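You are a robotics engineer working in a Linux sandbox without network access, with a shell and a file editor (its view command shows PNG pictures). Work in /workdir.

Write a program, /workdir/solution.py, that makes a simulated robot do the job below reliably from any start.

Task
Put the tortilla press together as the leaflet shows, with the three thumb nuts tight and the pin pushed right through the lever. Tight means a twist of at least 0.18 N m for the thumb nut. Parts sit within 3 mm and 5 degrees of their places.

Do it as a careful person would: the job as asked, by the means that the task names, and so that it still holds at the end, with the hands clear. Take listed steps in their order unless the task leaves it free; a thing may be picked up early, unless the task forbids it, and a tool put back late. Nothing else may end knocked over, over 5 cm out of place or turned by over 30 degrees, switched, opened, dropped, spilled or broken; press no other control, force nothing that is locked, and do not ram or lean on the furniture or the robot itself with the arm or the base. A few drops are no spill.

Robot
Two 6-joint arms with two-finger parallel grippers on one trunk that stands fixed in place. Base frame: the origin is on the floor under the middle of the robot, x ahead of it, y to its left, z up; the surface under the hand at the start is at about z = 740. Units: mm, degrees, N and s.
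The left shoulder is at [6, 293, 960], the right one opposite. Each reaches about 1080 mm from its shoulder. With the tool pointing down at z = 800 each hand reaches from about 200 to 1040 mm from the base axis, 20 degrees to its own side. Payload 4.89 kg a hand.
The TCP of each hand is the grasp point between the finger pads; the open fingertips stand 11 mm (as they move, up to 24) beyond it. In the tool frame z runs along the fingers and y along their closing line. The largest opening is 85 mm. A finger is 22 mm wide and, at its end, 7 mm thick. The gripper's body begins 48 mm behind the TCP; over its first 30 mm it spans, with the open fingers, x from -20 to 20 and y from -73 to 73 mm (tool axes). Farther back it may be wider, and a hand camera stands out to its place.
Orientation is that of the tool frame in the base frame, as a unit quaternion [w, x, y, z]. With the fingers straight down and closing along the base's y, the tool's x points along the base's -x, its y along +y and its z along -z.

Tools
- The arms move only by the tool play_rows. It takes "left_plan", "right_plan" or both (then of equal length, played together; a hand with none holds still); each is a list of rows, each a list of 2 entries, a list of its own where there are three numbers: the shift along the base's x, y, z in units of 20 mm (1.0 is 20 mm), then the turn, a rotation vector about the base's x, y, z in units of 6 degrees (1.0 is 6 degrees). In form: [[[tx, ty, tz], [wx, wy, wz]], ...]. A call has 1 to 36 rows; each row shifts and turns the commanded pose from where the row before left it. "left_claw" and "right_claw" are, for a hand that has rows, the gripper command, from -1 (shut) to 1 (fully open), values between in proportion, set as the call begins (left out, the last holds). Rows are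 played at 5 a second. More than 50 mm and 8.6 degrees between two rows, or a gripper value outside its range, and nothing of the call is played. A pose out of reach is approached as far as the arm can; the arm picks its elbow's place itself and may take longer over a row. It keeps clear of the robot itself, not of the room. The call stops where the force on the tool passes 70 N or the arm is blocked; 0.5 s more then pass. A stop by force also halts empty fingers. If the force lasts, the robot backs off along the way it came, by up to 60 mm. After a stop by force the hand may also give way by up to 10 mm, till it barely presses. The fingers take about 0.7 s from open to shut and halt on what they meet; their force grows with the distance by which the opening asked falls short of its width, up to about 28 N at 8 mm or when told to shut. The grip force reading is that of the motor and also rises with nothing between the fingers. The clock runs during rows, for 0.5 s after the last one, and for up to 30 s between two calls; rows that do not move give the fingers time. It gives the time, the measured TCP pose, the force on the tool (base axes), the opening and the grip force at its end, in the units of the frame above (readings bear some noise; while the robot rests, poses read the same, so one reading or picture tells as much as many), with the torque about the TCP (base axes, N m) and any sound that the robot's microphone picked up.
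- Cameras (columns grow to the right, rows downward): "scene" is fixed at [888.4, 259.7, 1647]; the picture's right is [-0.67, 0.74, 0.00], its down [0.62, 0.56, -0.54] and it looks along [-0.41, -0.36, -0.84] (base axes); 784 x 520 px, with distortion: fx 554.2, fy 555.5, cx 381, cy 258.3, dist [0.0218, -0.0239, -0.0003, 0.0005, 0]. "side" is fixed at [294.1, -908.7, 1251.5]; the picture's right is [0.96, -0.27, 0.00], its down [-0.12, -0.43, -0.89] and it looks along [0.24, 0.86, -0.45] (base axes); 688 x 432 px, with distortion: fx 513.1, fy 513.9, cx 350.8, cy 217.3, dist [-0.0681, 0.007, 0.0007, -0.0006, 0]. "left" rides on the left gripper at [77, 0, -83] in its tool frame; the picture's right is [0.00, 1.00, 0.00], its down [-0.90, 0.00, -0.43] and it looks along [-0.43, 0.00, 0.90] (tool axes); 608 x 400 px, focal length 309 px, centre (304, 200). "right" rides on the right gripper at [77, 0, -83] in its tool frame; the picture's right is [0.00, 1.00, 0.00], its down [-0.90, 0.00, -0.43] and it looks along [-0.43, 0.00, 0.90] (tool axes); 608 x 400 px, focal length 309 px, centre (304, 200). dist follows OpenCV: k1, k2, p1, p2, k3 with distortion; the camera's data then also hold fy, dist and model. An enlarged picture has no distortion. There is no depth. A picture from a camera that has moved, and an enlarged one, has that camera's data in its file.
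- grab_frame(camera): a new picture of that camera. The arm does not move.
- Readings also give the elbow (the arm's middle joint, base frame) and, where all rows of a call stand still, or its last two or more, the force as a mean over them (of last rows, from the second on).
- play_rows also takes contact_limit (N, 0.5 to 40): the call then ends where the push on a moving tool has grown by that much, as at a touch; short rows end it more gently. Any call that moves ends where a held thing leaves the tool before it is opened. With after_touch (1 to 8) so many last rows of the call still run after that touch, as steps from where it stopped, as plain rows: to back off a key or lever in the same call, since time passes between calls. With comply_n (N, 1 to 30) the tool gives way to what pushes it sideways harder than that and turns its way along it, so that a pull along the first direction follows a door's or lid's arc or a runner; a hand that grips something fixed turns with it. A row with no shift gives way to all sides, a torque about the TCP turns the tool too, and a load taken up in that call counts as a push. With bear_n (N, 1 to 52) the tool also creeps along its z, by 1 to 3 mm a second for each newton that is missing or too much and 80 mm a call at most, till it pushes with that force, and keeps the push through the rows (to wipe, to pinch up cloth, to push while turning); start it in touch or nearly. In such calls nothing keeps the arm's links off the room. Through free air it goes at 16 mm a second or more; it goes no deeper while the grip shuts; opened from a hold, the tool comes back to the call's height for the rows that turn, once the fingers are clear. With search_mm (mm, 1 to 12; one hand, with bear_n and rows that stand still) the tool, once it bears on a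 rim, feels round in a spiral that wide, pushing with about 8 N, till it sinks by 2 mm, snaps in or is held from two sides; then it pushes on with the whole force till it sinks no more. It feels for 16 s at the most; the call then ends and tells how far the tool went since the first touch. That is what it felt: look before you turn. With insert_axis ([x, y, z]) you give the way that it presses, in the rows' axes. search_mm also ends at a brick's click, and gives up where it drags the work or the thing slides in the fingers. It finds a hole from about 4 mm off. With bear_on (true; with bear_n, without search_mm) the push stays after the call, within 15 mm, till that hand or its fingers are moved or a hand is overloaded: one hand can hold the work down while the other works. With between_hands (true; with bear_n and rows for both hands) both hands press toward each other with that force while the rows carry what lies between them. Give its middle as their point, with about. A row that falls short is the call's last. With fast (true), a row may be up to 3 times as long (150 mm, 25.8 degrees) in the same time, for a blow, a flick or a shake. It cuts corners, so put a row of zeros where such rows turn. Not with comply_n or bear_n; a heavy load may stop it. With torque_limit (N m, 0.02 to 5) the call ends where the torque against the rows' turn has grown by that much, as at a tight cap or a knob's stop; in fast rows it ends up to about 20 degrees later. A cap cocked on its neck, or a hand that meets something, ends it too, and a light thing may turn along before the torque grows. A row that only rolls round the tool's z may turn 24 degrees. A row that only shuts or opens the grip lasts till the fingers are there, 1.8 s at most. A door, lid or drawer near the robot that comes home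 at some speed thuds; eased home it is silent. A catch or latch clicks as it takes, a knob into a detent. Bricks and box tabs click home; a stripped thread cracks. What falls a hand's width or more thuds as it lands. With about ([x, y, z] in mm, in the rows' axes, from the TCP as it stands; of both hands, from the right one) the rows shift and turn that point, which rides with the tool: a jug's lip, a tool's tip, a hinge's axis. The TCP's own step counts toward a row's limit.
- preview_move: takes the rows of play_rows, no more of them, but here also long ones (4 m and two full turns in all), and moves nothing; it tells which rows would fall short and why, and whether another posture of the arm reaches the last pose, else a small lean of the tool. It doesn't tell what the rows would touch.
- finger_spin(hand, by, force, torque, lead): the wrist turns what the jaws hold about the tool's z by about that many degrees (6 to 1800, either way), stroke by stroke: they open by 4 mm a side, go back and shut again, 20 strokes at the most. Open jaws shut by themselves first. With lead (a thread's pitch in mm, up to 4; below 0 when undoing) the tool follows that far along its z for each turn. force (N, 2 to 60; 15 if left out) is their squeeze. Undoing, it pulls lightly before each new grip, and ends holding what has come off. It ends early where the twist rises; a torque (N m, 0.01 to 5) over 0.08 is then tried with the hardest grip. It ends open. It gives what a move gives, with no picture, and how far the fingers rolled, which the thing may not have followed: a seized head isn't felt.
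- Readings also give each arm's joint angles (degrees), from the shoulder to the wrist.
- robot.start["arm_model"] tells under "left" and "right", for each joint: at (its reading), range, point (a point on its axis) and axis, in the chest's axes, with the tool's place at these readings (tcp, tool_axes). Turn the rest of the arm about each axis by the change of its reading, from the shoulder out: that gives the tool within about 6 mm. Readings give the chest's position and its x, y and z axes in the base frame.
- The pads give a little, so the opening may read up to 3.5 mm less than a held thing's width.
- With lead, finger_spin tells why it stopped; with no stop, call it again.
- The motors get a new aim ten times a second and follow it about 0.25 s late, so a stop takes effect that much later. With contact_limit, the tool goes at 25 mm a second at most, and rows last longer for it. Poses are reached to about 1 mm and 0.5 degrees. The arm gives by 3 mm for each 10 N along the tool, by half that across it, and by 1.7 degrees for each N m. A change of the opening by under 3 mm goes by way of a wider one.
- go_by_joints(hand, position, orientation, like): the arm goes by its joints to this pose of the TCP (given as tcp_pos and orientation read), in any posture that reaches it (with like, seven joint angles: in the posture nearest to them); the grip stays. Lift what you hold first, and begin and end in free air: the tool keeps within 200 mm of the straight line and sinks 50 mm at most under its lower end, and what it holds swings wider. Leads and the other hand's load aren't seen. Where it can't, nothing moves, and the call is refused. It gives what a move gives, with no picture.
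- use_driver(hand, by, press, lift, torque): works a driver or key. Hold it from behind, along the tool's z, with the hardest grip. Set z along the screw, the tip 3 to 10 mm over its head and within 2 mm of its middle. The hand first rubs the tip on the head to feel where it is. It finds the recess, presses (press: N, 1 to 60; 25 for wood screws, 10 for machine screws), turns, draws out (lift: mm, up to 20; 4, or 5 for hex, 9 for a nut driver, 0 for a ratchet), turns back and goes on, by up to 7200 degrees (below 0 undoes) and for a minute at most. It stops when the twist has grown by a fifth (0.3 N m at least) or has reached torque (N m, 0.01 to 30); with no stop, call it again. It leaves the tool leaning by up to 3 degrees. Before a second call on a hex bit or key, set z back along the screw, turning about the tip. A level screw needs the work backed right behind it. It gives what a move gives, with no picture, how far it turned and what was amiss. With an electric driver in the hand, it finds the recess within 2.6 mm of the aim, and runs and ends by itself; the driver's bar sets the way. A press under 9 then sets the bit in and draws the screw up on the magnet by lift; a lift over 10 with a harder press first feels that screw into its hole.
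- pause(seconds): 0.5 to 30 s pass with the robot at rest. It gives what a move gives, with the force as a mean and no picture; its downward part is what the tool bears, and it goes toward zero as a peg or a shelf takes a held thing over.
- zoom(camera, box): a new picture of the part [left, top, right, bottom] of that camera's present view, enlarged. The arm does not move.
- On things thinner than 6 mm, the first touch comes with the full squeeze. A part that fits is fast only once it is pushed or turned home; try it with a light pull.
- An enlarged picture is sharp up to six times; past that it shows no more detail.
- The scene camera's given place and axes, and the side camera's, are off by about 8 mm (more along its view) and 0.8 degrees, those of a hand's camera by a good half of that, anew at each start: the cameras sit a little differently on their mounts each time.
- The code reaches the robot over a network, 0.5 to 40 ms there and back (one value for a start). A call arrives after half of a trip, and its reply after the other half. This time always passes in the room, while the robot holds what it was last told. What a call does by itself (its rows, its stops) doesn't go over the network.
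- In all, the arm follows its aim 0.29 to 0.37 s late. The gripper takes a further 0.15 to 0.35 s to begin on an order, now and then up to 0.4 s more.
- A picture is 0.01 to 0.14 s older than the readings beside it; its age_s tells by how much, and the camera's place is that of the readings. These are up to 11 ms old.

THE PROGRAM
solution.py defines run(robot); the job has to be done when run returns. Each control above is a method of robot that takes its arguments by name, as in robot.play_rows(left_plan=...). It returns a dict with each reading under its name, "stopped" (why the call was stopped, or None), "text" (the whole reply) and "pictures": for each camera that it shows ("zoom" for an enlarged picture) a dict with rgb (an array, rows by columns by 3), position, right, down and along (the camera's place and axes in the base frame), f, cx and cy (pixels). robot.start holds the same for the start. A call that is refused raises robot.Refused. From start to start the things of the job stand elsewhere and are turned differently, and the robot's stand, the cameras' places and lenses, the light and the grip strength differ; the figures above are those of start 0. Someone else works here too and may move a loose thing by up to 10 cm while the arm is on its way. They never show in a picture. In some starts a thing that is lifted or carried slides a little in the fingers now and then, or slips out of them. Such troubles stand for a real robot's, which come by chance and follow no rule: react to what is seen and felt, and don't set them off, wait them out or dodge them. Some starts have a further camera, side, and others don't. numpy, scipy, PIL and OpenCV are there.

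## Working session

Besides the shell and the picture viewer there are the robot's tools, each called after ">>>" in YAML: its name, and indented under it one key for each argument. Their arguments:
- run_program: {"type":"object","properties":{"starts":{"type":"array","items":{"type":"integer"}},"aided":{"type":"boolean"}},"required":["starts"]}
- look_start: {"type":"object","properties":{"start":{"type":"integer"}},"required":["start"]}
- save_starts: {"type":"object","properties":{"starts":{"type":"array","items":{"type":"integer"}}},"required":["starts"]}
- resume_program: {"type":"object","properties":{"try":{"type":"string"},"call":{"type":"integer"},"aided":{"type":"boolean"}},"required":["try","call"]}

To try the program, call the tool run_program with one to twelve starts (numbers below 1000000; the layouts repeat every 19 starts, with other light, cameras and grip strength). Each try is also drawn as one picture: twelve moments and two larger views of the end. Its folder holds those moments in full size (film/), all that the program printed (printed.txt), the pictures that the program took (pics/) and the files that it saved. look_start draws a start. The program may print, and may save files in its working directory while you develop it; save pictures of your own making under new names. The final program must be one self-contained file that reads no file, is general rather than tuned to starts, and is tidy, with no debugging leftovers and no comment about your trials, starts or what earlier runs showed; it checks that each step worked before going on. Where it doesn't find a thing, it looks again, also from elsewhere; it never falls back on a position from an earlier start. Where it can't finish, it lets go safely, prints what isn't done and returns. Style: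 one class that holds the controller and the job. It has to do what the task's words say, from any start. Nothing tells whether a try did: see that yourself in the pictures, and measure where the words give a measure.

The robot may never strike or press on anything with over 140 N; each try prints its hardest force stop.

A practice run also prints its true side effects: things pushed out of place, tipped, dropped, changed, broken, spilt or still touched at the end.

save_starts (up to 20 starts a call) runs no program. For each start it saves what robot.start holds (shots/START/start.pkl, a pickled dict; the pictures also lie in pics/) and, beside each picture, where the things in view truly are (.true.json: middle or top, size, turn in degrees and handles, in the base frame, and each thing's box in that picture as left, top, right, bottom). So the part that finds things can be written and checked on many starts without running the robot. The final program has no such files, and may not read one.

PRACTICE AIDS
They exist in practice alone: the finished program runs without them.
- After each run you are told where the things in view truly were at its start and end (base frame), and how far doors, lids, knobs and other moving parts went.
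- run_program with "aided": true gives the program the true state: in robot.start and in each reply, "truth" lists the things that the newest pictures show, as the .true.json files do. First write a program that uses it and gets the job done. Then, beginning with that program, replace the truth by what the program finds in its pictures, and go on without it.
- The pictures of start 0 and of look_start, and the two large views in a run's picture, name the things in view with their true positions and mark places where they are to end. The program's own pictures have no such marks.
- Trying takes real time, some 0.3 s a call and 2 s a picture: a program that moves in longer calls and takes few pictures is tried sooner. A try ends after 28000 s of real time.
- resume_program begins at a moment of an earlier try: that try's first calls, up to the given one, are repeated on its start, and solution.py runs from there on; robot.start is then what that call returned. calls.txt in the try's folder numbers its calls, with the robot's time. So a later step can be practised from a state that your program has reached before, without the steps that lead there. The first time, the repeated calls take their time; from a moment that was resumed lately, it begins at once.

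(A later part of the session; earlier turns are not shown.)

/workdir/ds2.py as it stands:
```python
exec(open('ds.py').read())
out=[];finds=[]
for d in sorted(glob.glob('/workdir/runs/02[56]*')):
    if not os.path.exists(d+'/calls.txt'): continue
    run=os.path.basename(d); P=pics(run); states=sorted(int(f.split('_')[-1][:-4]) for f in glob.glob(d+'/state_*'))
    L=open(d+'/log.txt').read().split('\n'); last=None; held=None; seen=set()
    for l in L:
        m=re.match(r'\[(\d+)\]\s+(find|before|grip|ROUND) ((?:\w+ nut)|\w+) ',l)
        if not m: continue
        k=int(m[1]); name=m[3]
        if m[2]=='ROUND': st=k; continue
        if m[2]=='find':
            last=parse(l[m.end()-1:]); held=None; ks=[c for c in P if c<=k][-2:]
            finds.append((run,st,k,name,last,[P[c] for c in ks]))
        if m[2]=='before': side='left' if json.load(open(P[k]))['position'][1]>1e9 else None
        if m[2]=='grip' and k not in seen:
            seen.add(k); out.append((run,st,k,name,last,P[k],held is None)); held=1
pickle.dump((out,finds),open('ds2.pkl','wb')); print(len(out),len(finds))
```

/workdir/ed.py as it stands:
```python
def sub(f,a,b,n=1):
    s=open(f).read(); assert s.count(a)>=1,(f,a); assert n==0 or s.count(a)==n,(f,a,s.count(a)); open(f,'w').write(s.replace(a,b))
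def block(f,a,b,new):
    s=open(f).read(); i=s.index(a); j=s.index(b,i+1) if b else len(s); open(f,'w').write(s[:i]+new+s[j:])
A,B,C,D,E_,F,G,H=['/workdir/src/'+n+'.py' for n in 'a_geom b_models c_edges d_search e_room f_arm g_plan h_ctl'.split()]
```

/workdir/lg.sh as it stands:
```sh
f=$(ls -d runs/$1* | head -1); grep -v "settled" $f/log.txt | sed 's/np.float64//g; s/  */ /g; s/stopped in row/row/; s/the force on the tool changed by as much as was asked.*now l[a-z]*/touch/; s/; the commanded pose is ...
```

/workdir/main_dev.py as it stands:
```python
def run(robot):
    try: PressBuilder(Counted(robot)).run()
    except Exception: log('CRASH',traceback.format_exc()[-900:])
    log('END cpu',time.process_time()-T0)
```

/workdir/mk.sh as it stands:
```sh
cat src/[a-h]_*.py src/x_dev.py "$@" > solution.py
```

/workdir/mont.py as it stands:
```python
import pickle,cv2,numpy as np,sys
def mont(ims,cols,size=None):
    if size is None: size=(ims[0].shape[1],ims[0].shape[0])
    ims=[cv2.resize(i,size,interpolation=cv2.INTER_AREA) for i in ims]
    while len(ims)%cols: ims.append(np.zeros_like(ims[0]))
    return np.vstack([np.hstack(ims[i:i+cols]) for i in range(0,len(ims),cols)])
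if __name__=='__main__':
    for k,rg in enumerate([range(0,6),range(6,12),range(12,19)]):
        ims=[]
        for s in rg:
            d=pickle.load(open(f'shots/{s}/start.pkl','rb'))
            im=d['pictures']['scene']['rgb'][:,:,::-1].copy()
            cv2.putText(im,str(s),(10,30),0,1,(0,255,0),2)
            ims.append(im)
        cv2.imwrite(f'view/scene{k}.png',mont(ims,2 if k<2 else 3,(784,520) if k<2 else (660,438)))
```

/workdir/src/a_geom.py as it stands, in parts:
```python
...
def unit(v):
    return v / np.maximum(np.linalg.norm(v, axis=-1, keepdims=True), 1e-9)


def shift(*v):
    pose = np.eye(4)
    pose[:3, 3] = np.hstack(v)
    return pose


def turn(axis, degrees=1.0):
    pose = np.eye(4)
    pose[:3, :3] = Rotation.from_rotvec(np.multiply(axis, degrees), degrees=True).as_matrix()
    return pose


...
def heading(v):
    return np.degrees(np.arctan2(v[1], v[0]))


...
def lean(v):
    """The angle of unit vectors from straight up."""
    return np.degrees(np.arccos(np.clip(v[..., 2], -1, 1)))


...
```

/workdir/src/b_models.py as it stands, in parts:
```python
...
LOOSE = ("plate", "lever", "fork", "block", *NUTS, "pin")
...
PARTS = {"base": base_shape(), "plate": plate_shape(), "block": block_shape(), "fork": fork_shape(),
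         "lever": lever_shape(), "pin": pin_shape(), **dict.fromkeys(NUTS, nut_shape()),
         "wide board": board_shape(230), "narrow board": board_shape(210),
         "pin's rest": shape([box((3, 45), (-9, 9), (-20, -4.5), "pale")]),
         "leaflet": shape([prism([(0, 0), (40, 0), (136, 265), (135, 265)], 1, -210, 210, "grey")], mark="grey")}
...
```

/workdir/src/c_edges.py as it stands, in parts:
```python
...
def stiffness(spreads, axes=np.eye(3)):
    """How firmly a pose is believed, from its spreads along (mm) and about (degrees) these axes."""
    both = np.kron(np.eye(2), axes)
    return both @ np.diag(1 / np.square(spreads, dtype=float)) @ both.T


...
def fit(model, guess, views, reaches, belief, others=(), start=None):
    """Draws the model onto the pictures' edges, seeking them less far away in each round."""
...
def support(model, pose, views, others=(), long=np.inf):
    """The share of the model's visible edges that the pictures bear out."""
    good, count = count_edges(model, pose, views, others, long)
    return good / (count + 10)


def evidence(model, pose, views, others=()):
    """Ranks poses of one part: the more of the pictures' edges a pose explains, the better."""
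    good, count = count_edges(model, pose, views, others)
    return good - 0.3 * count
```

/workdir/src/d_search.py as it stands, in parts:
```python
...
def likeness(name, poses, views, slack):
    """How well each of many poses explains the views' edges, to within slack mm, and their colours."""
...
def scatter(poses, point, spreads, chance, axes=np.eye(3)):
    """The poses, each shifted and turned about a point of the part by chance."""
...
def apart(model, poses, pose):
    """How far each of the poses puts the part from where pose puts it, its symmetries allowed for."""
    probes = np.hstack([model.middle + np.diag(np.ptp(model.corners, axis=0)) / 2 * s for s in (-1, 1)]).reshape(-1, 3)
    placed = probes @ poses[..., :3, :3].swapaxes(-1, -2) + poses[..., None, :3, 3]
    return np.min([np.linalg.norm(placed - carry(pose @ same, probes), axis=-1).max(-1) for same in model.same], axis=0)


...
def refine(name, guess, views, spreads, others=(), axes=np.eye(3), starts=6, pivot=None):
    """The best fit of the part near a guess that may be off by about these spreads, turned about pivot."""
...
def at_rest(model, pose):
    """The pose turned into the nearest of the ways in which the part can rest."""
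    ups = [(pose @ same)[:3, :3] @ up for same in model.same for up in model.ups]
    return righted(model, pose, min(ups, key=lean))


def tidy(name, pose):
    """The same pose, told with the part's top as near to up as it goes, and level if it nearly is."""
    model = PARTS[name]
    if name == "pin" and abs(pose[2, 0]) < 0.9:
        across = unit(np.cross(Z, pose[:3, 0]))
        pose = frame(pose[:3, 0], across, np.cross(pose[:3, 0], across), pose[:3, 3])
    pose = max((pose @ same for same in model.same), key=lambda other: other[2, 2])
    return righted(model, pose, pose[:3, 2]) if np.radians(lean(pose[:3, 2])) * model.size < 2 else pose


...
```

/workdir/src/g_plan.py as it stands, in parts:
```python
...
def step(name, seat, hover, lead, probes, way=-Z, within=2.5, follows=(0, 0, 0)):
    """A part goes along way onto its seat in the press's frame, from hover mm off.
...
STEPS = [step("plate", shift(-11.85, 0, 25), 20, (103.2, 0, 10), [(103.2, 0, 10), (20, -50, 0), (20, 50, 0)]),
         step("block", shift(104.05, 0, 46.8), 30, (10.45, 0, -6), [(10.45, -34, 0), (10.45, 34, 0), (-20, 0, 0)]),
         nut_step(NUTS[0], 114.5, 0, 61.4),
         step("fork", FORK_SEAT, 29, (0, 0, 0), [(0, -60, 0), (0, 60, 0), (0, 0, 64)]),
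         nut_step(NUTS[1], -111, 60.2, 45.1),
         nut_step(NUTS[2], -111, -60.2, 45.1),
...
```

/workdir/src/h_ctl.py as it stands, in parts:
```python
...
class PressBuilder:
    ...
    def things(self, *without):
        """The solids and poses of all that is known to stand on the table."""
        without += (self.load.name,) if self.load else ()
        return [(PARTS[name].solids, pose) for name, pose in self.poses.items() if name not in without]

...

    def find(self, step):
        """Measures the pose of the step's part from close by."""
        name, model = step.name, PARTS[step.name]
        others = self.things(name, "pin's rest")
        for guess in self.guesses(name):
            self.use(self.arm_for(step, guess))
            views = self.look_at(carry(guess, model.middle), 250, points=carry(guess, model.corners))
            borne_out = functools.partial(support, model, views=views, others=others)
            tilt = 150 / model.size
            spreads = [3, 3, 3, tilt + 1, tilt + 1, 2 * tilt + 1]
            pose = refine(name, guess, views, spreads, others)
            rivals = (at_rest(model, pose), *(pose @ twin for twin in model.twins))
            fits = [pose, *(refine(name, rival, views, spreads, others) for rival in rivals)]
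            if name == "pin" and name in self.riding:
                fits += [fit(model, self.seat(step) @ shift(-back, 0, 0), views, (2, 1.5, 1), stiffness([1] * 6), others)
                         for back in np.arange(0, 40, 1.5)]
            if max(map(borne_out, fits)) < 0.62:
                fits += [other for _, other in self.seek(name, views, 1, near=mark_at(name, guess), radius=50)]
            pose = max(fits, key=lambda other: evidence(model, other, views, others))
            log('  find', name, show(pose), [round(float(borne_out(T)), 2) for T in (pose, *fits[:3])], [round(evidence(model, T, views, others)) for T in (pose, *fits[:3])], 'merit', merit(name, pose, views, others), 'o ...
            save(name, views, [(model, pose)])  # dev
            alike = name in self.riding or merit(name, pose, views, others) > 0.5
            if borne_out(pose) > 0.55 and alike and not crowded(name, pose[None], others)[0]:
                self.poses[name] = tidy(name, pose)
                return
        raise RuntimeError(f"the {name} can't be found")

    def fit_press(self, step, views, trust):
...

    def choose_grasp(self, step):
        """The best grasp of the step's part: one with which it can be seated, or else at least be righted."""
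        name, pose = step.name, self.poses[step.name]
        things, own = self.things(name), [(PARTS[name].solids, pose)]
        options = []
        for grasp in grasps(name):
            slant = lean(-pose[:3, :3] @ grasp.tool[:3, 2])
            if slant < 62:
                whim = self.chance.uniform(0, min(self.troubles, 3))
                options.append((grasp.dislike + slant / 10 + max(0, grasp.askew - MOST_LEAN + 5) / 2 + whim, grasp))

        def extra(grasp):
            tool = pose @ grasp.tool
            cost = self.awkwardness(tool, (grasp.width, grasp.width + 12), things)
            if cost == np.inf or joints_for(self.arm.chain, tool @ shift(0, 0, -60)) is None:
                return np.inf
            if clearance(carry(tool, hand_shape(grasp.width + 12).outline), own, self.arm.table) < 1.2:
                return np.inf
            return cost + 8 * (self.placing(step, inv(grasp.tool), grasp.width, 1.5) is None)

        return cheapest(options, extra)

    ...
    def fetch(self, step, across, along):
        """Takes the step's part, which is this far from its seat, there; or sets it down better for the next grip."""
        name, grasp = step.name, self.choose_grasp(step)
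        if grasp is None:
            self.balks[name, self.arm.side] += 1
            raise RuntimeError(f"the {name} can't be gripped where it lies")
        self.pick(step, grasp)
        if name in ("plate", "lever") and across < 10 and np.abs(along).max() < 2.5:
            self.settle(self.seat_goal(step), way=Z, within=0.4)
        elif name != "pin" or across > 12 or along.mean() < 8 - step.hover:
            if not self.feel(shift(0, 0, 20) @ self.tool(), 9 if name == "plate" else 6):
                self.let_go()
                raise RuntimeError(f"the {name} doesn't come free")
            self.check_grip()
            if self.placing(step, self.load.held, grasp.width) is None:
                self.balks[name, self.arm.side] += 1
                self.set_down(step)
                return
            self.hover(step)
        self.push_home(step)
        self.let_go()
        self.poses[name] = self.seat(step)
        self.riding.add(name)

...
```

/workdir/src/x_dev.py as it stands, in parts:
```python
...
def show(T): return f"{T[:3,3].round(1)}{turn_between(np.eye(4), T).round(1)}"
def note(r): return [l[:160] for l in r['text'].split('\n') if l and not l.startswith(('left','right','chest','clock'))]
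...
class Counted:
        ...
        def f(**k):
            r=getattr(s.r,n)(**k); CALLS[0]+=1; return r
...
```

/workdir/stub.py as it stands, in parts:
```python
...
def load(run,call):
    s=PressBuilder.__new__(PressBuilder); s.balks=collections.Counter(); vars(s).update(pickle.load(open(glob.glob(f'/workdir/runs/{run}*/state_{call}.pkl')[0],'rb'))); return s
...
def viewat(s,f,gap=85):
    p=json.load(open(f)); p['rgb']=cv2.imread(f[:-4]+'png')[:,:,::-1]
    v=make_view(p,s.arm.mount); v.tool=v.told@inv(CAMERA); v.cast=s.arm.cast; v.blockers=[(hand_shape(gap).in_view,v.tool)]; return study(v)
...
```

```bash
cd /workdir; for r in 028_start65 028_start68; do echo == $r; X="press|base|lever" W=190 sh lg.sh $r | awk '/ROUND pin 1/{p=1} p' | head -60; done
```

```text
== 028_start65
[562] ROUND pin 1 right
[570] seek pin [(0.72, [648.0, -278.0, 766.0], 14), (0.66, [646.0, -276.0, 770.0], 12)]
[570] find pin [ 646.8 -297.1 766. ][11.4 10.5 86.3] [0.82, 0.43, 0.23, 0.82] [131, 25, -14, 131] merit 0.72 off 34.03
[570] misses pin along [249.69 189.69] across 91.27 
[570] TROUBLE the pin can't be gripped where it lies
[579] ROUND pin 2 right
[587] find pin [ 646.8 -297.3 765.7][-0.5 -0.4 86.7] [0.82, 0.82, 0.82] [146, 146, 145] merit 0.68 off 0.38
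[587] misses pin along [250.1 190.1] across 91.66 
[587] TROUBLE the pin can't be gripped where it lies
[596] ROUND pin 3 right
[604] find pin [ 646.6 -297.4 766.1][-0.3 0.1 86.6] [0.84, 0.84, 0.84] [141, 141, 141] merit 0.8 off 0.36
[604] misses pin along [249.96 189.96] across 91.74 
[604] TROUBLE the pin can't be gripped where it lies
[613] ROUND pin 4 right
[621] find pin [ 646.7 -297.5 766. ][ 0. 0.2 86.6] [0.76, 0.76, 0.76] [130, 130, 130] merit 0.7 off 0.09
[621] misses pin along [250.11 190.11] across 91.65 
[621] TROUBLE the pin can't be gripped where it lies
[630] ROUND pin 5 right
[638] find pin [ 646.8 -297.5 766. ][-0.4 -0.1 86.7] [0.82, 0.82, 0.82] [145, 145, 145] merit 0.68 off 0.15
[638] misses pin along [250.14 190.14] across 91.51 
[638] TROUBLE the pin can't be gripped where it lies
[647] ROUND pin 6 right
[655] find pin [ 646.7 -297.3 766. ][ 0.2 0.4 86.6] [0.84, 0.84, 0.84] [143, 143, 143] merit 0.8 off 0.23
[655] misses pin along [249.75 189.75] across 91.55 
[655] TROUBLE the pin can't be gripped where it lies
[664] ROUND pin 7 right
[672] find pin [ 646.5 -297.3 766. ][-1.5 -1.2 86.7] [0.83, 0.83, 0.83] [151, 150, 151] merit 0.73 off 0.23
[672] misses pin along [249.97 189.97] across 91.74 
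[672] TROUBLE the pin can't be gripped where it lies
[681] ROUND pin 8 right
[689] find pin [ 646.9 -297.5 765.7][-0.2 -0.1 86.7] [0.83, 0.83, 0.83] [149, 148, 149] merit 0.7 off 0.54
[689] misses pin along [250.18 190.18] across 91.49 
[689] TROUBLE the pin can't be gripped where it lies
[698] ROUND pin 9 right
[706] find pin [ 646.7 -297.4 765.9][-0.4 0.8 86.5] [0.81, 0.81, 0.8] [138, 138, 137] merit 0.76 off 0.19
[706] misses pin along [250.02 190.02] across 91.89 
[706] TROUBLE the pin can't be gripped where it lies
[708] END cpu 157.12
== 028_start68
[559] ROUND pin 1 right
[568] seek pin [(0.75, [687.0, -140.0, 767.0], 16), (0.65, [687.0, -139.0, 768.0], 4)]
[568] find pin [ 688.1 -158.8 767.2][12.5 13.3 91.7] [0.8, 0.45, 0.57, 0.8] [141, 39, 78, 141] merit 0.75 off 24.3
[568] misses pin along [241.18 181.18] across 147.12 
[568] TROUBLE the pin can't be gripped where it lies
[577] ROUND pin 2 left
[585] find pin [ 687.8 -158.7 767.3][-0.8 -0.5 92.4] [0.85, 0.84, 0.85] [154, 152, 154] merit 0.75 off 0.37
[585] misses pin along [241.55 181.55] across 147.1 
[585] TROUBLE the pin can't be gripped where it lies
[594] ROUND pin 3 left
[602] find pin [ 687.8 -158.5 767.9][-0. 0.6 92.3] [0.82, 0.82, 0.82] [134, 133, 134] merit 0.83 off 0.51
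[602] misses pin along [241.07 181.07] across 146.71 
[602] TROUBLE the pin can't be gripped where it lies
[611] ROUND pin 4 left
[619] find pin [ 688. -158.6 767.4][-0.9 -0.8 92.4] [0.83, 0.83, 0.83] [148, 148, 148] merit 0.77 off 0.41
[619] misses pin along [241.02 181.02] across 146.48 
[619] TROUBLE the pin can't be gripped where it lies
[628] ROUND pin 5 left
[636] find pin [ 687.6 -158.7 768.1][ 0.2 0.7 92.3] [0.83, 0.83, 0.83] [149, 149, 149] merit 0.75 off 0.65
[636] misses pin along [241.29 181.29] across 146.87 
[636] TROUBLE the pin can't be gripped where it lies
[645] ROUND pin 6 left
[654] find pin [ 688.9 -160. 766. ][-0.6 -0.1 92.4] [0.87, 0.87, 0.87] [148, 148, 148] merit 0.87 off 2.68
[654] misses pin along [241.52 181.52] across 147.27 
[654] grasp pin slant 0.0 askew 0.0 dislike 0.0 yaw 92.37
[657] before pin 0.77 [-0.09 -0.56 1.53 -0.04 0.1 -0.01]
[661] grip pin 0.64 [ 0.1 0.3 -1.1 0. -0. -0.5]
[661] slide [-0.02 -0.06 1.11] [-0.02 -0.01 1.04] turn [ 0.02 -0.04 -0.46]
[665] grip pin 0.66 [ 0.2 -0.1 -0.2 0. -0.1 0.1]
[665] slide [-0.05 0.16 0.11] [ 0. 0.01 -0.07] turn [ 0. -0.09 0.14]
[670] stop row 34 (right hand): the force on the tool changed by as much as was asked; the commanded pose now [805.29 100.78 844.15] [0.9, 0.7, -0.2] 18.8
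[670] pushed pin lacking -0.02 [0.9, 0.7, -0.2] [0.0, -0.01, 0.01]
[672] ROUND pin 7 right
[682] find pin [809.7 88.9 830. ][ -0.1 -0.2 -87.6] [0.78, 0.79, 0.79, 0.78] [71, 70, 70, 71] merit 0.57 off 0.74
[682] misses pin along [-0.4 -0.4] across 0.71 [[-0.7, -0.4, -0.3], [-0.5, -0.4, -0.3]]
[690] ROUND pin 1 left
[698] find pin [809.7 88.9 830.2][ 0.9 -0.2 -87.3] [0.82, 0.81, 0.82, 0.81] [73, 72, 73, 72] merit 0.55 off 0.52
[698] misses pin along [-0.78 -0.78] across 0.97 [[-0.9, -0.8, -0.3], [-0.9, -0.8, -0.3]]
[699] END cpu 147.14
```

```bash
cd /workdir; echo == 72;  X="press|base" W=190 sh lg.sh 028_start72 | awk '/ROUND pin 1/{p=1} p' | head -60; grep -h "swung" runs/028*/log.txt | sed 's/  */ /g'; grep -c spin runs/028*/log.txt
```

```text
== 72
[556] ROUND pin 1 right
[564] find pin [ 651.7 -312.9 767.4][-3.8 2.7 91.6] [0.67, 0.64, 0.67] [106, 96, 106] merit 0.68 off 2.78
[564] misses pin along [-225.26 -225.47] across 153.28 
[564] grasp pin slant 4.09 askew 0.0 dislike 0.0 yaw 91.65
[567] before pin 0.62 [-0.11 0.43 0.19 1.77 0.18 1.2 ]
[572] grip pin 0.69 [ 0. -0.1 1.9 0. 0.1 0.5]
[572] slide [-0.14 -0.16 -1.83] [-0.14 -0.01 -2.04] turn [0. 0.09 0.47]
[576] grip pin 0.67 [ 0.3 0. -0.2 -0. 0.2 0.1]
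[576] slide [-0.11 -0.25 0.27] [-0.08 -0.01 -0.02] turn [-0.02 0.15 0.09]
[581] stop row 6 (right hand): touch [ 521.45 -148.95 846.35] [0.8, 0.2, 0.1] 18.8
[581] pushed pin lacking 56.34 [0.8, 0.2, 0.1] [0.02, -0.02, -0.01]
[582] remedy lacking 56.73 [0.2, 0.1, -0.5] []
[583] stop row 3 (right hand): touch [ 521.25 -148.85 847.25] [0.7, -0.2, -0.4] 18.8
[583] pushed pin lacking 56.25 [0.7, -0.2, -0.4] [-0.02, 0.01, 0.01]
[584] remedy lacking 56.45 [0.2, 0.2, 0.0] []
[585] stop row 3 (right hand): touch [ 521.45 -147.85 847.25] [0.8, 0.3, -0.6] 18.8
[585] pushed pin lacking 55.24 [0.8, 0.3, -0.6] [-0.01, 0.01, 0.0]
[586] remedy lacking 55.55 [-0.3, -0.4, 0.0] []
[587] stop row 4 (right hand): touch [ 521.05 -146.35 847.15] [-0.1, 0.0, 0.3] 18.8
[587] pushed pin lacking 53.77 [-0.1, 0.0, 0.3] [0.0, 0.0, 0.01]
[588] remedy lacking 54.06 [-0.6, 0.0, 0.4] []
[589] stop row 3 (right hand): touch [ 521.15 -145.45 847.35] [0.6, 0.5, -0.8] 18.8
[589] pushed pin lacking 52.97 [0.6, 0.5, -0.8] [0.0, -0.01, -0.01]
[590] TROUBLE the pin doesn't go home
[591] grip pin 0.64 [ 0.2 0. -0.2 -0. 0.1 0. ]
[591] slide [-0.03 -0.23 0.25] [-0.01 -0.01 0. ] turn [-0.02 0.08 0.01]
[591] set down pin [ 492.2 -288.8 759.3][ 0. 0.3 -0.6] slant 0.0
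[599] ROUND lever 3 right
[612] seek plate [(0.52, [643.0, -63.0, 791.0], 0), (0.42, [641.0, -63.0, 795.0], 3)]
[620] find lever [637.9 -58.8 829.2][ 0.2 0.1 -4.1] [0.79, 0.79, 0.79, 0.74] [200, 200, 199, 190] merit 0.76 off 0.43
[620] misses lever along [-0.8 -0.8 -0.8] across 1.07 [[0.1, -0.0, 0.8], [-0.1, -0.0, 0.8], [0.0, 1.1, 0.8]]
[620] ROUND pin 2 right
[628] find pin [ 491.7 -289.2 757.3][ 0.4 6.4 -0.1] [0.87, 0.87, 0.87] [161, 161, 161] merit 0.75 off 4.49
[628] misses pin along [-216.56 -244.11] across 75.89 
[628] grasp pin slant 6.43 askew 0.0 dislike 0.8 yaw -0.04
[631] before pin 0.81 [ 0.66 -0.46 0.14 0.01 -0.31 -0.02]
[635] grip pin 0.68 [-0.1 0.1 -1.1 -0. 0.2 -0.2]
[635] slide [ 0.22 -0. 1.2 ] [0.02 0. 1.5 ] turn [-0. 0.17 -0.17]
[638] grip pin 0.66 [-0.1 0.1 0. -0. -0.1 0.1]
[638] slide [-0.1 0.1 -0.05] [-0.11 0.02 0.04] turn [-0. -0.06 0.08]
[641] stop row 27 (right hand): the force on the tool changed by as much as was asked; the commanded pose now [ 523.41 -103.2 846.31] [0.4, 0.9, 0.7] 18.5
[641] pushed pin lacking 15.66 [0.4, 0.9, 0.7] [0.03, -0.02, -0.04]
[642] remedy lacking 15.96 [-0.3, -0.4, -0.3] []
[643] stop row 11 (right hand): the force on the tool changed by as much as was asked; the commanded pose now [525.01 -88.7 846.71] [-0.2, -1.2, -0.2] 18.5
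[643] pushed pin lacking 1.12 [-0.2, -1.2, -0.2] [0.0, -0.02, 0.02]
[645] ROUND pin 3 right
[653] find pin [525.8 -74.7 828.1][-0.8 -1.7 85.5] [0.81, 0.81, 0.81, 0.78] [74, 74, 73, 68] merit 0.57 off 0.75
[653] misses pin along [-0.07 -0.07] across 0.83 [[0.8, -0.1, -0.2], [0.7, -0.1, -0.2]]
[653] ROUND lever 1 right
[661] find lever [638.4 -59.1 829. ][ 0. 0.1 -4.9] [0.87, 0.87, 0.87, 0.81] [226, 226, 226, 216] merit 0.81 off 0.46
[661] misses lever along [-0.61 -0.61 -0.61] across 1.42 [[0.4, 1.3, 0.6], [0.5, 1.3, 0.6], [0.4, 0.9, 0.6]]
[661] ROUND pin 1 right
[669] find pin [525.6 -74.7 828.2][-0.3 -0.1 85. ] [0.82, 0.83, 0.83, 0.82] [67, 65, 65, 67] merit 0.55 off 0.35
[669] misses pin along [0.2 0.2] across 0.94 [[0.7, 0.2, -0.4], [0.9, 0.2, -0.4]]
[670] END cpu 115.87
[635] swung lever 0.59 [-0.3 -0.2 -0.8 -0. -1.5 -0.4]
[635] swung lever 0.6 [-0.3 -0.2 -0.8 -0. -1.6 -0.4]
[80] swung plate 0.67 [ 1.2 -0. -1.2 -0.7 -1.2 -0.1]
[80] swung plate 0.65 [ 0.9 -0.1 -1.2 -0.8 -0.9 -0.4]
[61] swung plate 0.69 [ 0.9 -0.2 -1.3 -0.5 0.2 -0.4]
[64] swung plate 0.66 [ 1.5 -0.3 -0.1 0.5 0. 0.3]
[65] swung plate 0.54 [ 0.1 0.1 6.7 -0.8 -0.7 0.2]
[65] swung plate 0.61 [ 1.5 0. 5.3 -0.1 -0.6 0. ]
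[65] swung plate 0.67 [ 1.2 -0.1 5.3 -1. -0.3 0.3]
[65] swung plate 0.57 [ 0.8 -0.1 7.3 -0.2 0.5 0.1]
runs/028_start50/log.txt:3
runs/028_start56/log.txt:8
runs/028_start58/log.txt:3
runs/028_start59/log.txt:9
runs/028_start61/log.txt:3
runs/028_start64/log.txt:6
runs/028_start65/log.txt:3
runs/028_start66/log.txt:3
runs/028_start68/log.txt:8
runs/028_start72/log.txt:3
```

```bash
cd /workdir; cat > t28.py <<'EOF'
exec(open('ds.py').read())
for run,k in (('028_start65',596),('028_start68',594)):
    s=load(run,k); print(show(s.poses['pin']),show(s.poses["pin's rest"]),s.arm.side); print(s.choose_grasp(STEPS[-1]) is None)
    s.poses["pin's rest"]=shift(s.poses["pin"][:3, 3]) @ turn(Z, heading(s.poses["pin"][:3, 0])); print(s.choose_grasp(STEPS[-1]) is None)
EOF
python3 t28.py; cat o.py; ls runs/028_start72*/ | grep -E "c56[0-9]|c57[0-9]"
```

```text
[ 646.8 -297.3  765.7][-0.  -0.  86.7] [ 635.9 -302.5  773.6][  0.    0.  134.7] right
True
False
[ 687.8 -158.7  767.3][ 0.   0.  92.4] [ 679.8 -160.4  776.5][  0.    0.  118.8] left
True
False
import cv2,sys,glob
from mont import mont
run=sorted(glob.glob(f'runs/{sys.argv[1]}*'))[0]; cols=int(sys.argv[2]); sc=float(sys.argv[3])
ims=[]
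for i in sys.argv[4:]:
    for f in sorted(glob.glob(f'{run}/ov_{int(i):03d}_*.jpg')):
        im=cv2.imread(f); cv2.putText(im,f.split('ov_')[-1][:-4],(4,16),0,0.6,(255,255,0),2); ims.append(im)
cv2.imwrite('view/a.png',mont(ims,cols,(int(608*sc),int(400*sc))))
ov_093_c560_press.jpg
ov_094_c564_pin.jpg
ov_095_c564_pin.jpg
ov_096_c567_before_pin.jpg
ov_097_c572_held_pin.jpg
ov_098_c576_held_pin.jpg
ov_099_c577_press.jpg
```

```bash
cd /workdir; python3 o.py 028_start72 2 1 94 95 96 97 98 99
```

```text
(no output)
```

View /workdir/view/a.png

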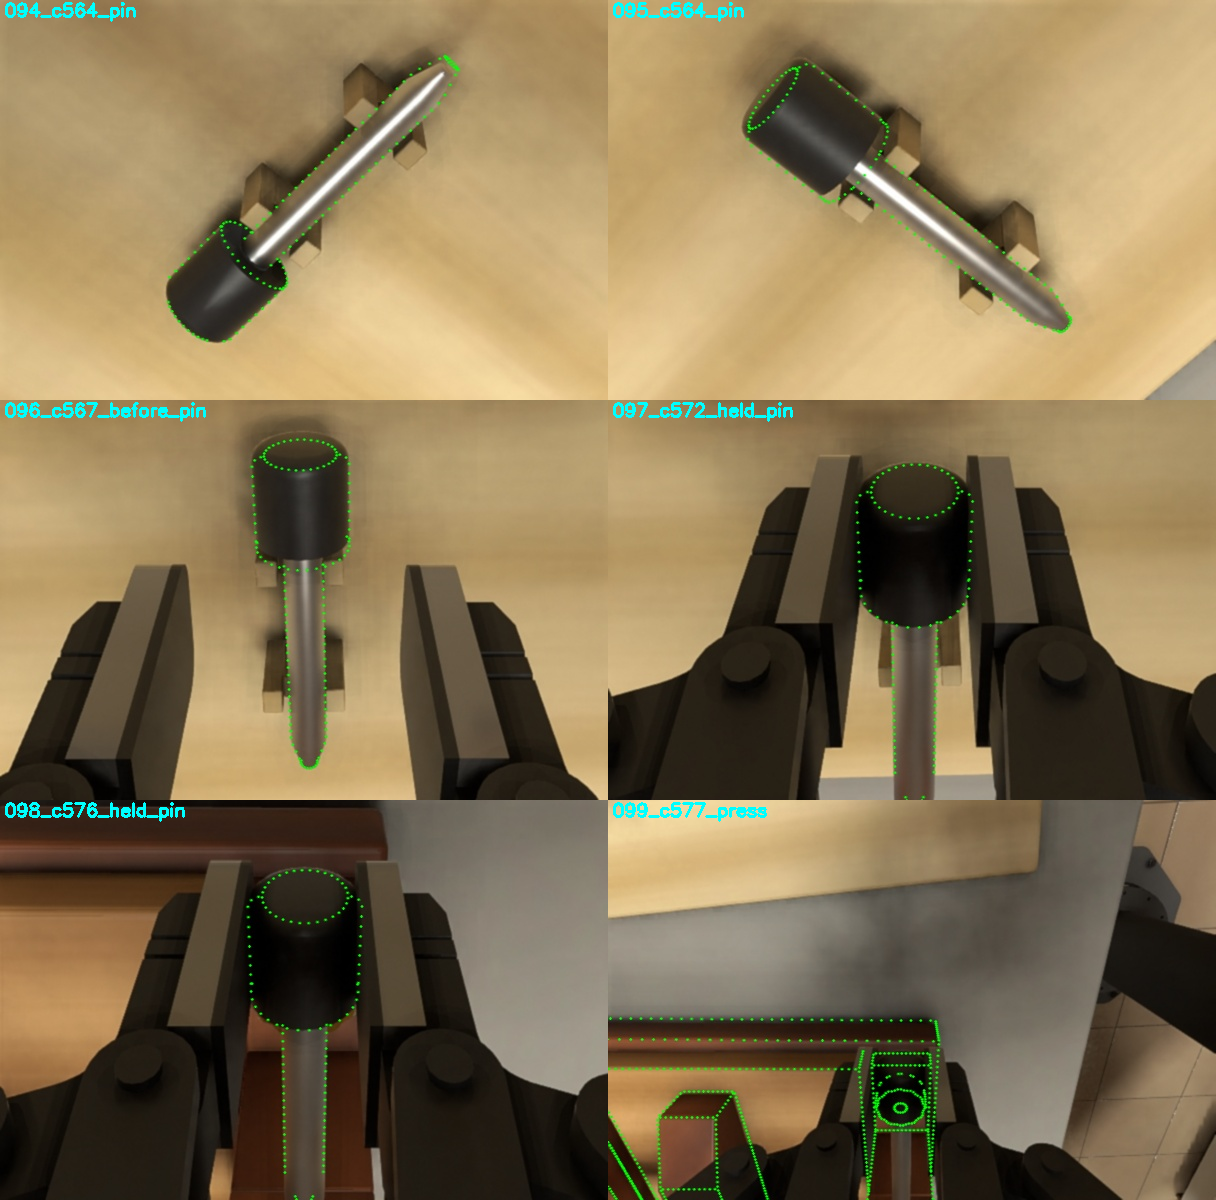

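```bash
cd /workdir; sed -i 's#runs/02\[56\]\*#runs/02[568]*#' ds2.py; python3 ds2.py; cat > t29.py <<'EOF'
exec(open('ds.py').read())
out,finds=pickle.load(open('ds2.pkl','rb'))
PARTS['pin'].ups=[Z,Z,unit(Z-0.11*X),X]
sel=[f for f in finds if f[3]=='pin' and f[4][2,3]<800]
for run,st,k,name,last,fs in sel[int(sys.argv[1])::2]:
    if 'start65' in run and k>600: continue
    s=load(run,st); model=PARTS[name]; best=None
    for arm in s.arms:
        s.arm=arm; vs=[viewat(s,f) for f in fs]; v=support(model,last,vs)
        if best is None or v>best[0]: best=(v,vs)
    views=best[1]; others=s.things(name,"pin's rest"); t=time.time()
    tilt=150/model.size; spreads=[3,3,3,tilt+1,tilt+1,2*tilt+1]
    R=refine(name,at_rest(model,last),views,[3,3,3,0.01,0.01,2*tilt+1],others)
    R2=refine(name,last,views,spreads,others,starts=16)
    fits=[last,R,R2]
    print(run[:3],run[-2:],k,[round(evidence(model,T,views,others)) for T in fits],np.round([support(model,T,views,others) for T in fits],2),*[f"{T[:3,3].round(1)} p{90-lean(T[:3,0]):.1f}" for T in fits],flush=True)
EOF
(python3 t29.py 0 > t27a.out & python3 t29.py 1 > t27b.out; wait); cat t27a.out t27b.out | sort | sed 's/  */ /g'
```

```text
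491 725
025 39 584 [160, 162, 161] [0.87 0.88 0.87] [ 544.1 -270. 766. ] p0.2 [ 544. -270.1 766.2] p-0.0 [ 544. -270.1 766.1] p-0.1
025 41 749 [142, 149, 151] [0.82 0.84 0.85] [ 686.9 -224.9 765.8] p0.3 [ 686.7 -224.8 766.3] p-0.0 [ 686.7 -224.8 766.2] p-0.4
025 42 632 [140, 158, 159] [0.8 0.86 0.87] [ 691.1 -201.3 765. ] p0.3 [ 690.6 -201.5 766. ] p-0.0 [ 690.6 -201.5 766. ] p-0.5
025 45 592 [117, 160, 161] [0.72 0.87 0.87] [ 542.6 -250.1 764.8] p2.1 [ 542. -249.8 766.2] p-0.0 [ 542. -249.9 766.2] p-0.2
025 51 634 [131, 143, 144] [0.77 0.81 0.82] [ 631.8 -207.6 765.5] p-0.1 [ 631.5 -207.7 766.3] p-0.0 [ 631.5 -207.8 766.3] p-0.6
025 53 565 [0, 0, 0] [0. 0. 0.] [ 653. -314.1 765.7] p0.8 [ 653. -314.1 766. ] p0.0 [ 653. -314.1 765.7] p0.8
025 57 610 [133, 143, 143] [0.78 0.81 0.82] [ 593.9 -244.3 765.1] p0.8 [ 593.6 -244.4 765.9] p-0.0 [ 593.6 -244.4 765.8] p-0.4
025 62 757 [153, 154, 155] [0.85 0.85 0.85] [ 691.1 -302.3 765.8] p0.1 [ 691. -302.3 766. ] p-0.0 [ 691. -302.3 766. ] p-0.2
025 63 873 [149, 154, 155] [0.83 0.85 0.85] [ 659. -246.1 765.2] p0.3 [ 658.8 -246.2 765.6] p-0.0 [ 658.8 -246.2 765.7] p-0.2
026 46 632 [159, 160, 160] [0.87 0.87 0.87] [ 646.3 -298.4 766.5] p-0.2 [ 646.3 -298.4 766.4] p-0.0 [ 646.3 -298.4 766.4] p-0.2
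026 47 560 [139, 146, 145] [0.81 0.83 0.83] [ 595.9 -158.1 766.3] p0.2 [ 595.9 -158.2 766.2] p-0.0 [ 595.9 -158.2 766.2] p-0.3
026 48 595 [106, 96, 113] [0.67 0.64 0.7 ] [ 648.8 -149.3 768.2] p-4.3 [ 648.7 -149. 768.5] p-6.3 [ 649. -149.6 767.6] p-3.1
026 48 656 [142, 142, 141] [0.82 0.81 0.81] [ 493.6 -126.4 757.3] p-6.2 [ 493.6 -126.4 757.3] p-6.3 [ 493.6 -126.4 757.3] p-6.3
026 52 604 [155, 154, 157] [0.86 0.85 0.86] [ 545. -149. 766.3] p-0.4 [ 545. -149. 766.3] p-0.0 [ 545. -149. 766.3] p-0.4
026 52 666 [136, 136, 135] [0.79 0.79 0.79] [ 431. -126.4 758.1] p-6.5 [ 431. -126.4 758.1] p-6.3 [ 431. -126.4 758.1] p-6.5
026 52 706 [165, 165, 166] [0.88 0.89 0.88] [ 430.7 -123.4 757.9] p-6.3 [ 430.7 -123.4 757.8] p-6.3 [ 430.7 -123.4 757.9] p-6.3
026 54 594 [104, 146, 145] [0.67 0.82 0.82] [ 490.9 -151.9 767.2] p-1.5 [ 491.3 -152.5 766. ] p-0.0 [ 491.3 -152.5 766. ] p-0.4
026 55 620 [147, 152, 153] [0.82 0.84 0.85] [ 538. -255.6 766.2] p-0.8 [ 538.2 -255.7 765.9] p-0.0 [ 538.2 -255.7 766. ] p-0.3
026 60 592 [111, 109, 105] [0.71 0.69 0.68] [ 687.1 -223.5 766.5] p7.5 [ 686.8 -224.1 767.6] p0.0 [ 686.3 -223.6 768.6] p2.2
026 60 615 [163, 163, 164] [0.88 0.88 0.88] [ 573.5 -209.2 757.7] p-6.4 [ 573.5 -209.2 757.7] p-6.3 [ 573.5 -209.2 757.8] p-6.5
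028 50 660 [153, 152, 153] [0.85 0.84 0.85] [ 642.9 -151.8 765.8] p-0.4 [ 642.9 -151.8 765.9] p-0.0 [ 642.9 -151.8 765.8] p-0.4
028 56 588 [157, 155, 154] [0.86 0.86 0.86] [ 553.7 -205.2 766.3] p-0.4 [ 553.7 -205.2 766.3] p-0.0 [ 553.7 -205.2 766.3] p-0.4
028 58 557 [165, 165, 166] [0.89 0.89 0.89] [ 543.3 -269.3 765.9] p-0.5 [ 543.2 -269.2 766. ] p-0.0 [ 543.3 -269.3 766. ] p-0.4
028 59 572 [157, 157, 156] [0.86 0.86 0.86] [ 540.6 -202.6 766.2] p-0.3 [ 540.6 -202.6 766.2] p-0.0 [ 540.6 -202.6 766.2] p-0.2
028 61 557 [142, 142, 142] [0.81 0.81 0.8 ] [ 690. -201.6 765.8] p-0.3 [ 690. -201.6 765.8] p-0.0 [ 690. -201.6 765.8] p-0.3
028 64 566 [155, 156, 155] [0.85 0.86 0.85] [ 541.7 -249.9 766.1] p-0.3 [ 541.7 -249.9 766.1] p-0.0 [ 541.7 -249.9 766.1] p-0.3
028 65 570 [127, 129, 129] [0.81 0.82 0.82] [ 646.8 -297.1 766. ] p0.2 [ 646.9 -297.2 766. ] p0.0 [ 646.8 -297.1 766. ] p0.2
028 65 587 [146, 145, 140] [0.82 0.82 0.8 ] [ 646.8 -297.3 765.7] p-0.0 [ 646.8 -297.3 765.7] p-0.0 [ 646.8 -297.3 765.9] p-0.5
028 66 602 [153, 156, 157] [0.86 0.87 0.88] [ 595.8 -158.3 765.9] p-0.3 [ 595.9 -158.3 765.9] p-0.0 [ 595.8 -158.3 765.9] p-0.3
028 68 568 [141, 142, 141] [0.8 0.81 0.8 ] [ 688.1 -158.8 767.2] p-0.2 [ 688.2 -158.8 767.2] p-0.0 [ 688.1 -158.8 767.2] p-0.2
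028 68 585 [153, 152, 154] [0.84 0.84 0.85] [ 687.8 -158.7 767.3] p-0.2 [ 687.8 -158.7 767.3] p-0.0 [ 687.8 -158.7 767.3] p-0.2
028 68 602 [133, 134, 134] [0.82 0.82 0.82] [ 687.8 -158.5 767.9] p-0.4 [ 687.8 -158.5 767.7] p-0.0 [ 687.8 -158.5 767.9] p-0.4
028 68 619 [147, 149, 147] [0.83 0.83 0.83] [ 688. -158.6 767.4] p-0.1 [ 688. -158.6 767.4] p-0.0 [ 688. -158.7 767.4] p-0.1
028 68 636 [148, 147, 149] [0.83 0.82 0.83] [ 687.6 -158.7 768.1] p-0.3 [ 687.6 -158.7 768.1] p-0.0 [ 687.6 -158.7 768.1] p-0.4
028 68 654 [145, 146, 146] [0.86 0.86 0.86] [ 688.9 -160. 766. ] p-0.3 [ 688.9 -159.9 765.9] p-0.0 [ 688.9 -160. 766. ] p-0.3
028 72 564 [105, 115, 105] [0.67 0.7 0.67] [ 651.7 -312.9 767.4] p-4.1 [ 653. -314.7 764.3] p-6.3 [ 651.8 -313. 767.3] p-4.0
028 72 628 [161, 160, 161] [0.88 0.87 0.87] [ 491.7 -289.2 757.3] p-6.4 [ 491.7 -289.2 757.3] p-6.3 [ 491.7 -289.2 757.3] p-6.4
```

```bash
cd /workdir; cat > t29.py <<'EOF'
exec(open('ds.py').read())
out,finds=pickle.load(open('ds2.pkl','rb'))
sel=[f for f in finds if f[3]=='pin' and (f[0][-2:],f[2]) in (('48',595),('60',592),('72',564),('54',594),('45',592))]
for run,st,k,name,last,fs in sel:
    s=load(run,st); model=PARTS[name]; best=None
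    for arm in s.arms:
        s.arm=arm; vs=[viewat(s,f) for f in fs]; v=support(model,last,vs)
        if best is None or v>best[0]: best=(v,vs)
    views=best[1]; others=s.things(name,"pin's rest"); t=time.time()
    tilt=150/model.size; spreads=[3,3,3,tilt+1,tilt+1,2*tilt+1]
    L=at_rest(model,last)
    R=refine(name,L,views,[3,3,3,0.01,0.01,2*tilt+1],others); t1=time.time()
    R2=max((fit(model,L,views,(2,1.5,1,1),stiffness([3,3,3,0.01,0.01,5]),others,shift(*d)@L) for d in itertools.product((-1.5,0,1.5),repeat=3)),key=lambda T:evidence(model,T,views,others)); t2=time.time()
    ch=np.random.default_rng(0); R3=last
    for it in range(3):
        c=[R3,*(fit(model,R3,views,(1.5,1,1),stiffness(spreads),others,T) for T in scatter(np.tile(R3,(10,1,1)),model.middle,np.multiply(spreads,0.4),ch))]
        R3=max(c,key=lambda T:evidence(model,T,views,others))
    fits=[last,R,R2,R3]
    print(run[:3],run[-2:],k,[round(evidence(model,T,views,others)) for T in fits],np.round([likeness(name,T[None],views,0.8)[0] for T in fits],2),*[f"{T[:3,3].round(1)} p{90-lean(T[:3,0]):.1f}" for T in fits],'%.1f %.1f %.1f'%(t1-t,t2-t1,time.time()-t2),flush=True)
EOF
python3 t29.py | sed 's/  */ /g'
```

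```text
025 45 592 [117, 160, 160, 160] [0.6 0.68 0.67 0.67] [ 542.6 -250.1 764.8] p2.1 [ 542. -249.8 766.2] p-0.0 [ 542.1 -249.8 766.2] p-0.0 [ 542.1 -249.9 766.2] p-0.3 0.4 1.3 1.2
026 48 595 [106, 158, 157, 150] [0.7 0.71 0.71 0.71] [ 648.8 -149.3 768.2] p-4.3 [ 649.4 -150.3 766.6] p-0.0 [ 649.3 -150.3 766.6] p-0.0 [ 649.2 -150.5 766.9] p-1.1 0.2 1.3 1.2
026 54 594 [104, 146, 146, 145] [0.7 0.71 0.71 0.7 ] [ 490.9 -151.9 767.2] p-1.5 [ 491.3 -152.5 766. ] p-0.0 [ 491.3 -152.5 766. ] p-0.0 [ 491.4 -152.5 766. ] p-0.3 0.2 1.3 1.2
026 60 592 [111, 109, 140, 114] [0.65 0.7 0.69 0.63] [ 687.1 -223.5 766.5] p7.5 [ 686.8 -224.1 767.6] p0.0 [ 687.4 -224.7 766.7] p-0.0 [ 687.2 -224. 766.4] p4.2 0.2 1.2 1.1
028 72 564 [105, 147, 150, 105] [0.67 0.68 0.68 0.67] [ 651.7 -312.9 767.4] p-4.1 [ 652.3 -314.1 765.8] p-0.0 [ 652.3 -314.1 765.8] p-0.0 [ 651.7 -312.9 767.4] p-4.1 0.2 1.2 1.2
```

```bash
cd /workdir; cat > p2.py <<'EOF'
from ed import *
sub(D,'def tidy(','''def resting_fits(model, pose, views, others):
    """Fits of the part lying at rest, begun at places all round this pose."""
    rest, belief = at_rest(model, pose), stiffness([3, 3, 3, 0.01, 0.01, 5])
    return [fit(model, rest, views, (2, 1.5, 1, 1), belief, others, shift(*aside) @ rest)
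            for aside in itertools.product((-1.5, 0, 1.5), repeat=3)]


def tidy(''')
sub(H,'''            pose = max(fits, key=lambda other: evidence(model, other, views, others))
''','''            rank = functools.partial(evidence, model, views=views, others=others)
            pose = max(fits + resting_fits(model, max(fits, key=rank), views, others), key=rank)
''')
sub(H,'''                self.poses[name] = tidy(name, pose)
                return
''','''                self.note(name, pose)
                return
''')
sub(H,'''                self.poses[name] = tidy(name, pose)
        if "pin" in self.poses and self.poses["pin"][2, 3] > self.arm.table + 22:
            self.poses["pin's rest"] = shift(self.poses["pin"][:3, 3]) @ turn(Z, heading(self.poses["pin"][:3, 0]))
''','''                self.note(name, pose)
''')
sub(H,'''    def find(self, step):''','''    def note(self, name, pose):
        """Remembers where a thing was seen. A pin that lies level over the board shows where its rest is."""
        pose = self.poses[name] = tidy(name, pose)
        if name == "pin" and abs(pose[2, 3] - self.arm.table - 26) < 4 and abs(pose[2, 0]) < 0.06:
            self.poses["pin's rest"] = shift(pose[:3, 3]) @ turn(Z, heading(pose[:3, 0]))

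    def find(self, step):''')
sub(H,'''    def choose_grasp(self, step):''','''    def choose_grasp(self, step, things):''')
sub(H,'''        things, own = self.things(name), [(PARTS[name].solids, pose)]
        options = []
''','''        own, options = [(PARTS[name].solids, pose)], []
''')
sub(H,'''        name, grasp = step.name, self.choose_grasp(step)
        if grasp is None:
''','''        name, grasp = step.name, self.choose_grasp(step, self.things(step.name))
        if grasp is None and self.balks[name, self.arm.side]:
            # Small things near by may not lie where they were seen from afar: let the fingers feel for them.
            grasp = self.choose_grasp(step, self.things(name, "pin's rest", *set(LOOSE) - self.riding))
        if grasp is None:
''')
EOF
python3 p2.py && sh mk.sh main_dev.py && cat > t30.py <<'EOF'
exec(open('ds.py').read())
out,finds=pickle.load(open('ds2.pkl','rb'))
sel=[f for f in finds if f[0].startswith('028') and (f[0][-2:] in('72','50','68','56'))]
for run,st,k,name,last,fs in sel[int(sys.argv[1])::2]:
    s=load(run,st); model=PARTS[name]; best=None
    for arm in s.arms:
        s.arm=arm; vs=[viewat(s,f) for f in fs]; v=support(model,last,vs)
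        if best is None or v>best[0]: best=(v,vs)
    views=best[1]; others=s.things(name,"pin's rest"); t=time.time()
    rank=lambda T:evidence(model,T,views,others)
    R=max(resting_fits(model,last,views,others),key=rank); d=apart(model,R[None],last)[0]
    print(run[-2:],k,name,name in s.riding,'d %.1f'%d,round(rank(last)),round(rank(R)),'t %.1f'%(time.time()-t),*([show(last),show(R)] if d>0.8 else []),flush=True)
EOF
(python3 t30.py 0 > t27a.out & python3 t30.py 1 > t27b.out; wait); cat t27a.out t27b.out | sort | sed 's/  */ /g' | grep '\['; cat t27a.out | awk '{print $3,$NF}' | grep -v '\]' | sort -u -k1,1
```

```text
50 112 block False d 1.9 31 32 t 1.0 [727. 297.1 742.2][0.2 0.8 2.7] [727.2 295.3 741.7][0. 0. 2.6]
50 54 plate False d 1.9 599 567 t 2.8 [531. 292.6 748.3][-0.2 -0.6 2.5] [530.7 292.8 749.5][ 0. -0. 2.5]
56 54 plate False d 1.8 584 561 t 2.0 [437.3 269.9 748.2][-0.1 -0.5 0.1] [437. 270. 749.3][ 0. -0. 0.1]
56 556 lever False d 9.3 242 150 t 1.1 [ 450.4 -382.8 756.2][ 1.8 5.1 -142.5] [ 450.2 -383. 752.4][ 0. 0. -142.7]
56 72 plate False d 8.1 465 116 t 2.6 [452.9 177.6 758. ][-6. 0.3 -1.6] [453. 179.1 757.9][ 0. 0. -1.7]
68 54 plate False d 1.8 559 533 t 2.0 [586.4 320.3 748.8][ 0. -0.5 -0.3] [586.1 320.3 749.9][ 0. -0. -0.2]
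68 79 plate True d 1.5 382 341 t 2.3 [712.9 62.2 765.6][ -0.7 0.7 -176.8] [713.1 62. 766.6][ -0. 0. -176.9]
72 246 fork False d 5.5 467 108 t 1.5 [ 812.8 -351.1 745.4][ -3.9 2.7 -104.7] [ 817.3 -351.1 745.2][ -0. 0. -105.]
72 54 plate False d 1.9 557 540 t 2.0 [520.3 169.5 748.4][-0.1 -0.6 -0.3] [520. 169.6 749.6][ 0. -0. -0.3]
72 564 pin False d 3.4 105 150 t 0.8 [ 651.7 -312.9 767.4][-3.8 2.7 91.6] [ 652.3 -314.1 765.8][-0. 0. 93.]
72 628 pin False d 6.6 161 56 t 0.9 [ 491.7 -289.2 757.3][ 0.4 6.4 -0.1] [ 492.5 -289.2 757.2][0. 0. 0.6]
72 653 pin True d 0.9 73 71 t 0.8 [525.8 -74.7 828.1][-0.8 -1.7 85.5] [525.8 -74.7 827.9][ 0. -0. 85.1]
72 81 plate True d 2.2 382 387 t 1.9 [629.8 -61.9 765.2][ 0.3 -0.2 -3.5] [629.5 -60.8 766.5][-0. 0. -3.8]
block 1.5
first 1.0
fork 2.0
lever 1.1
pin 0.9
plate 1.9
second 0.8
third 0.8
```

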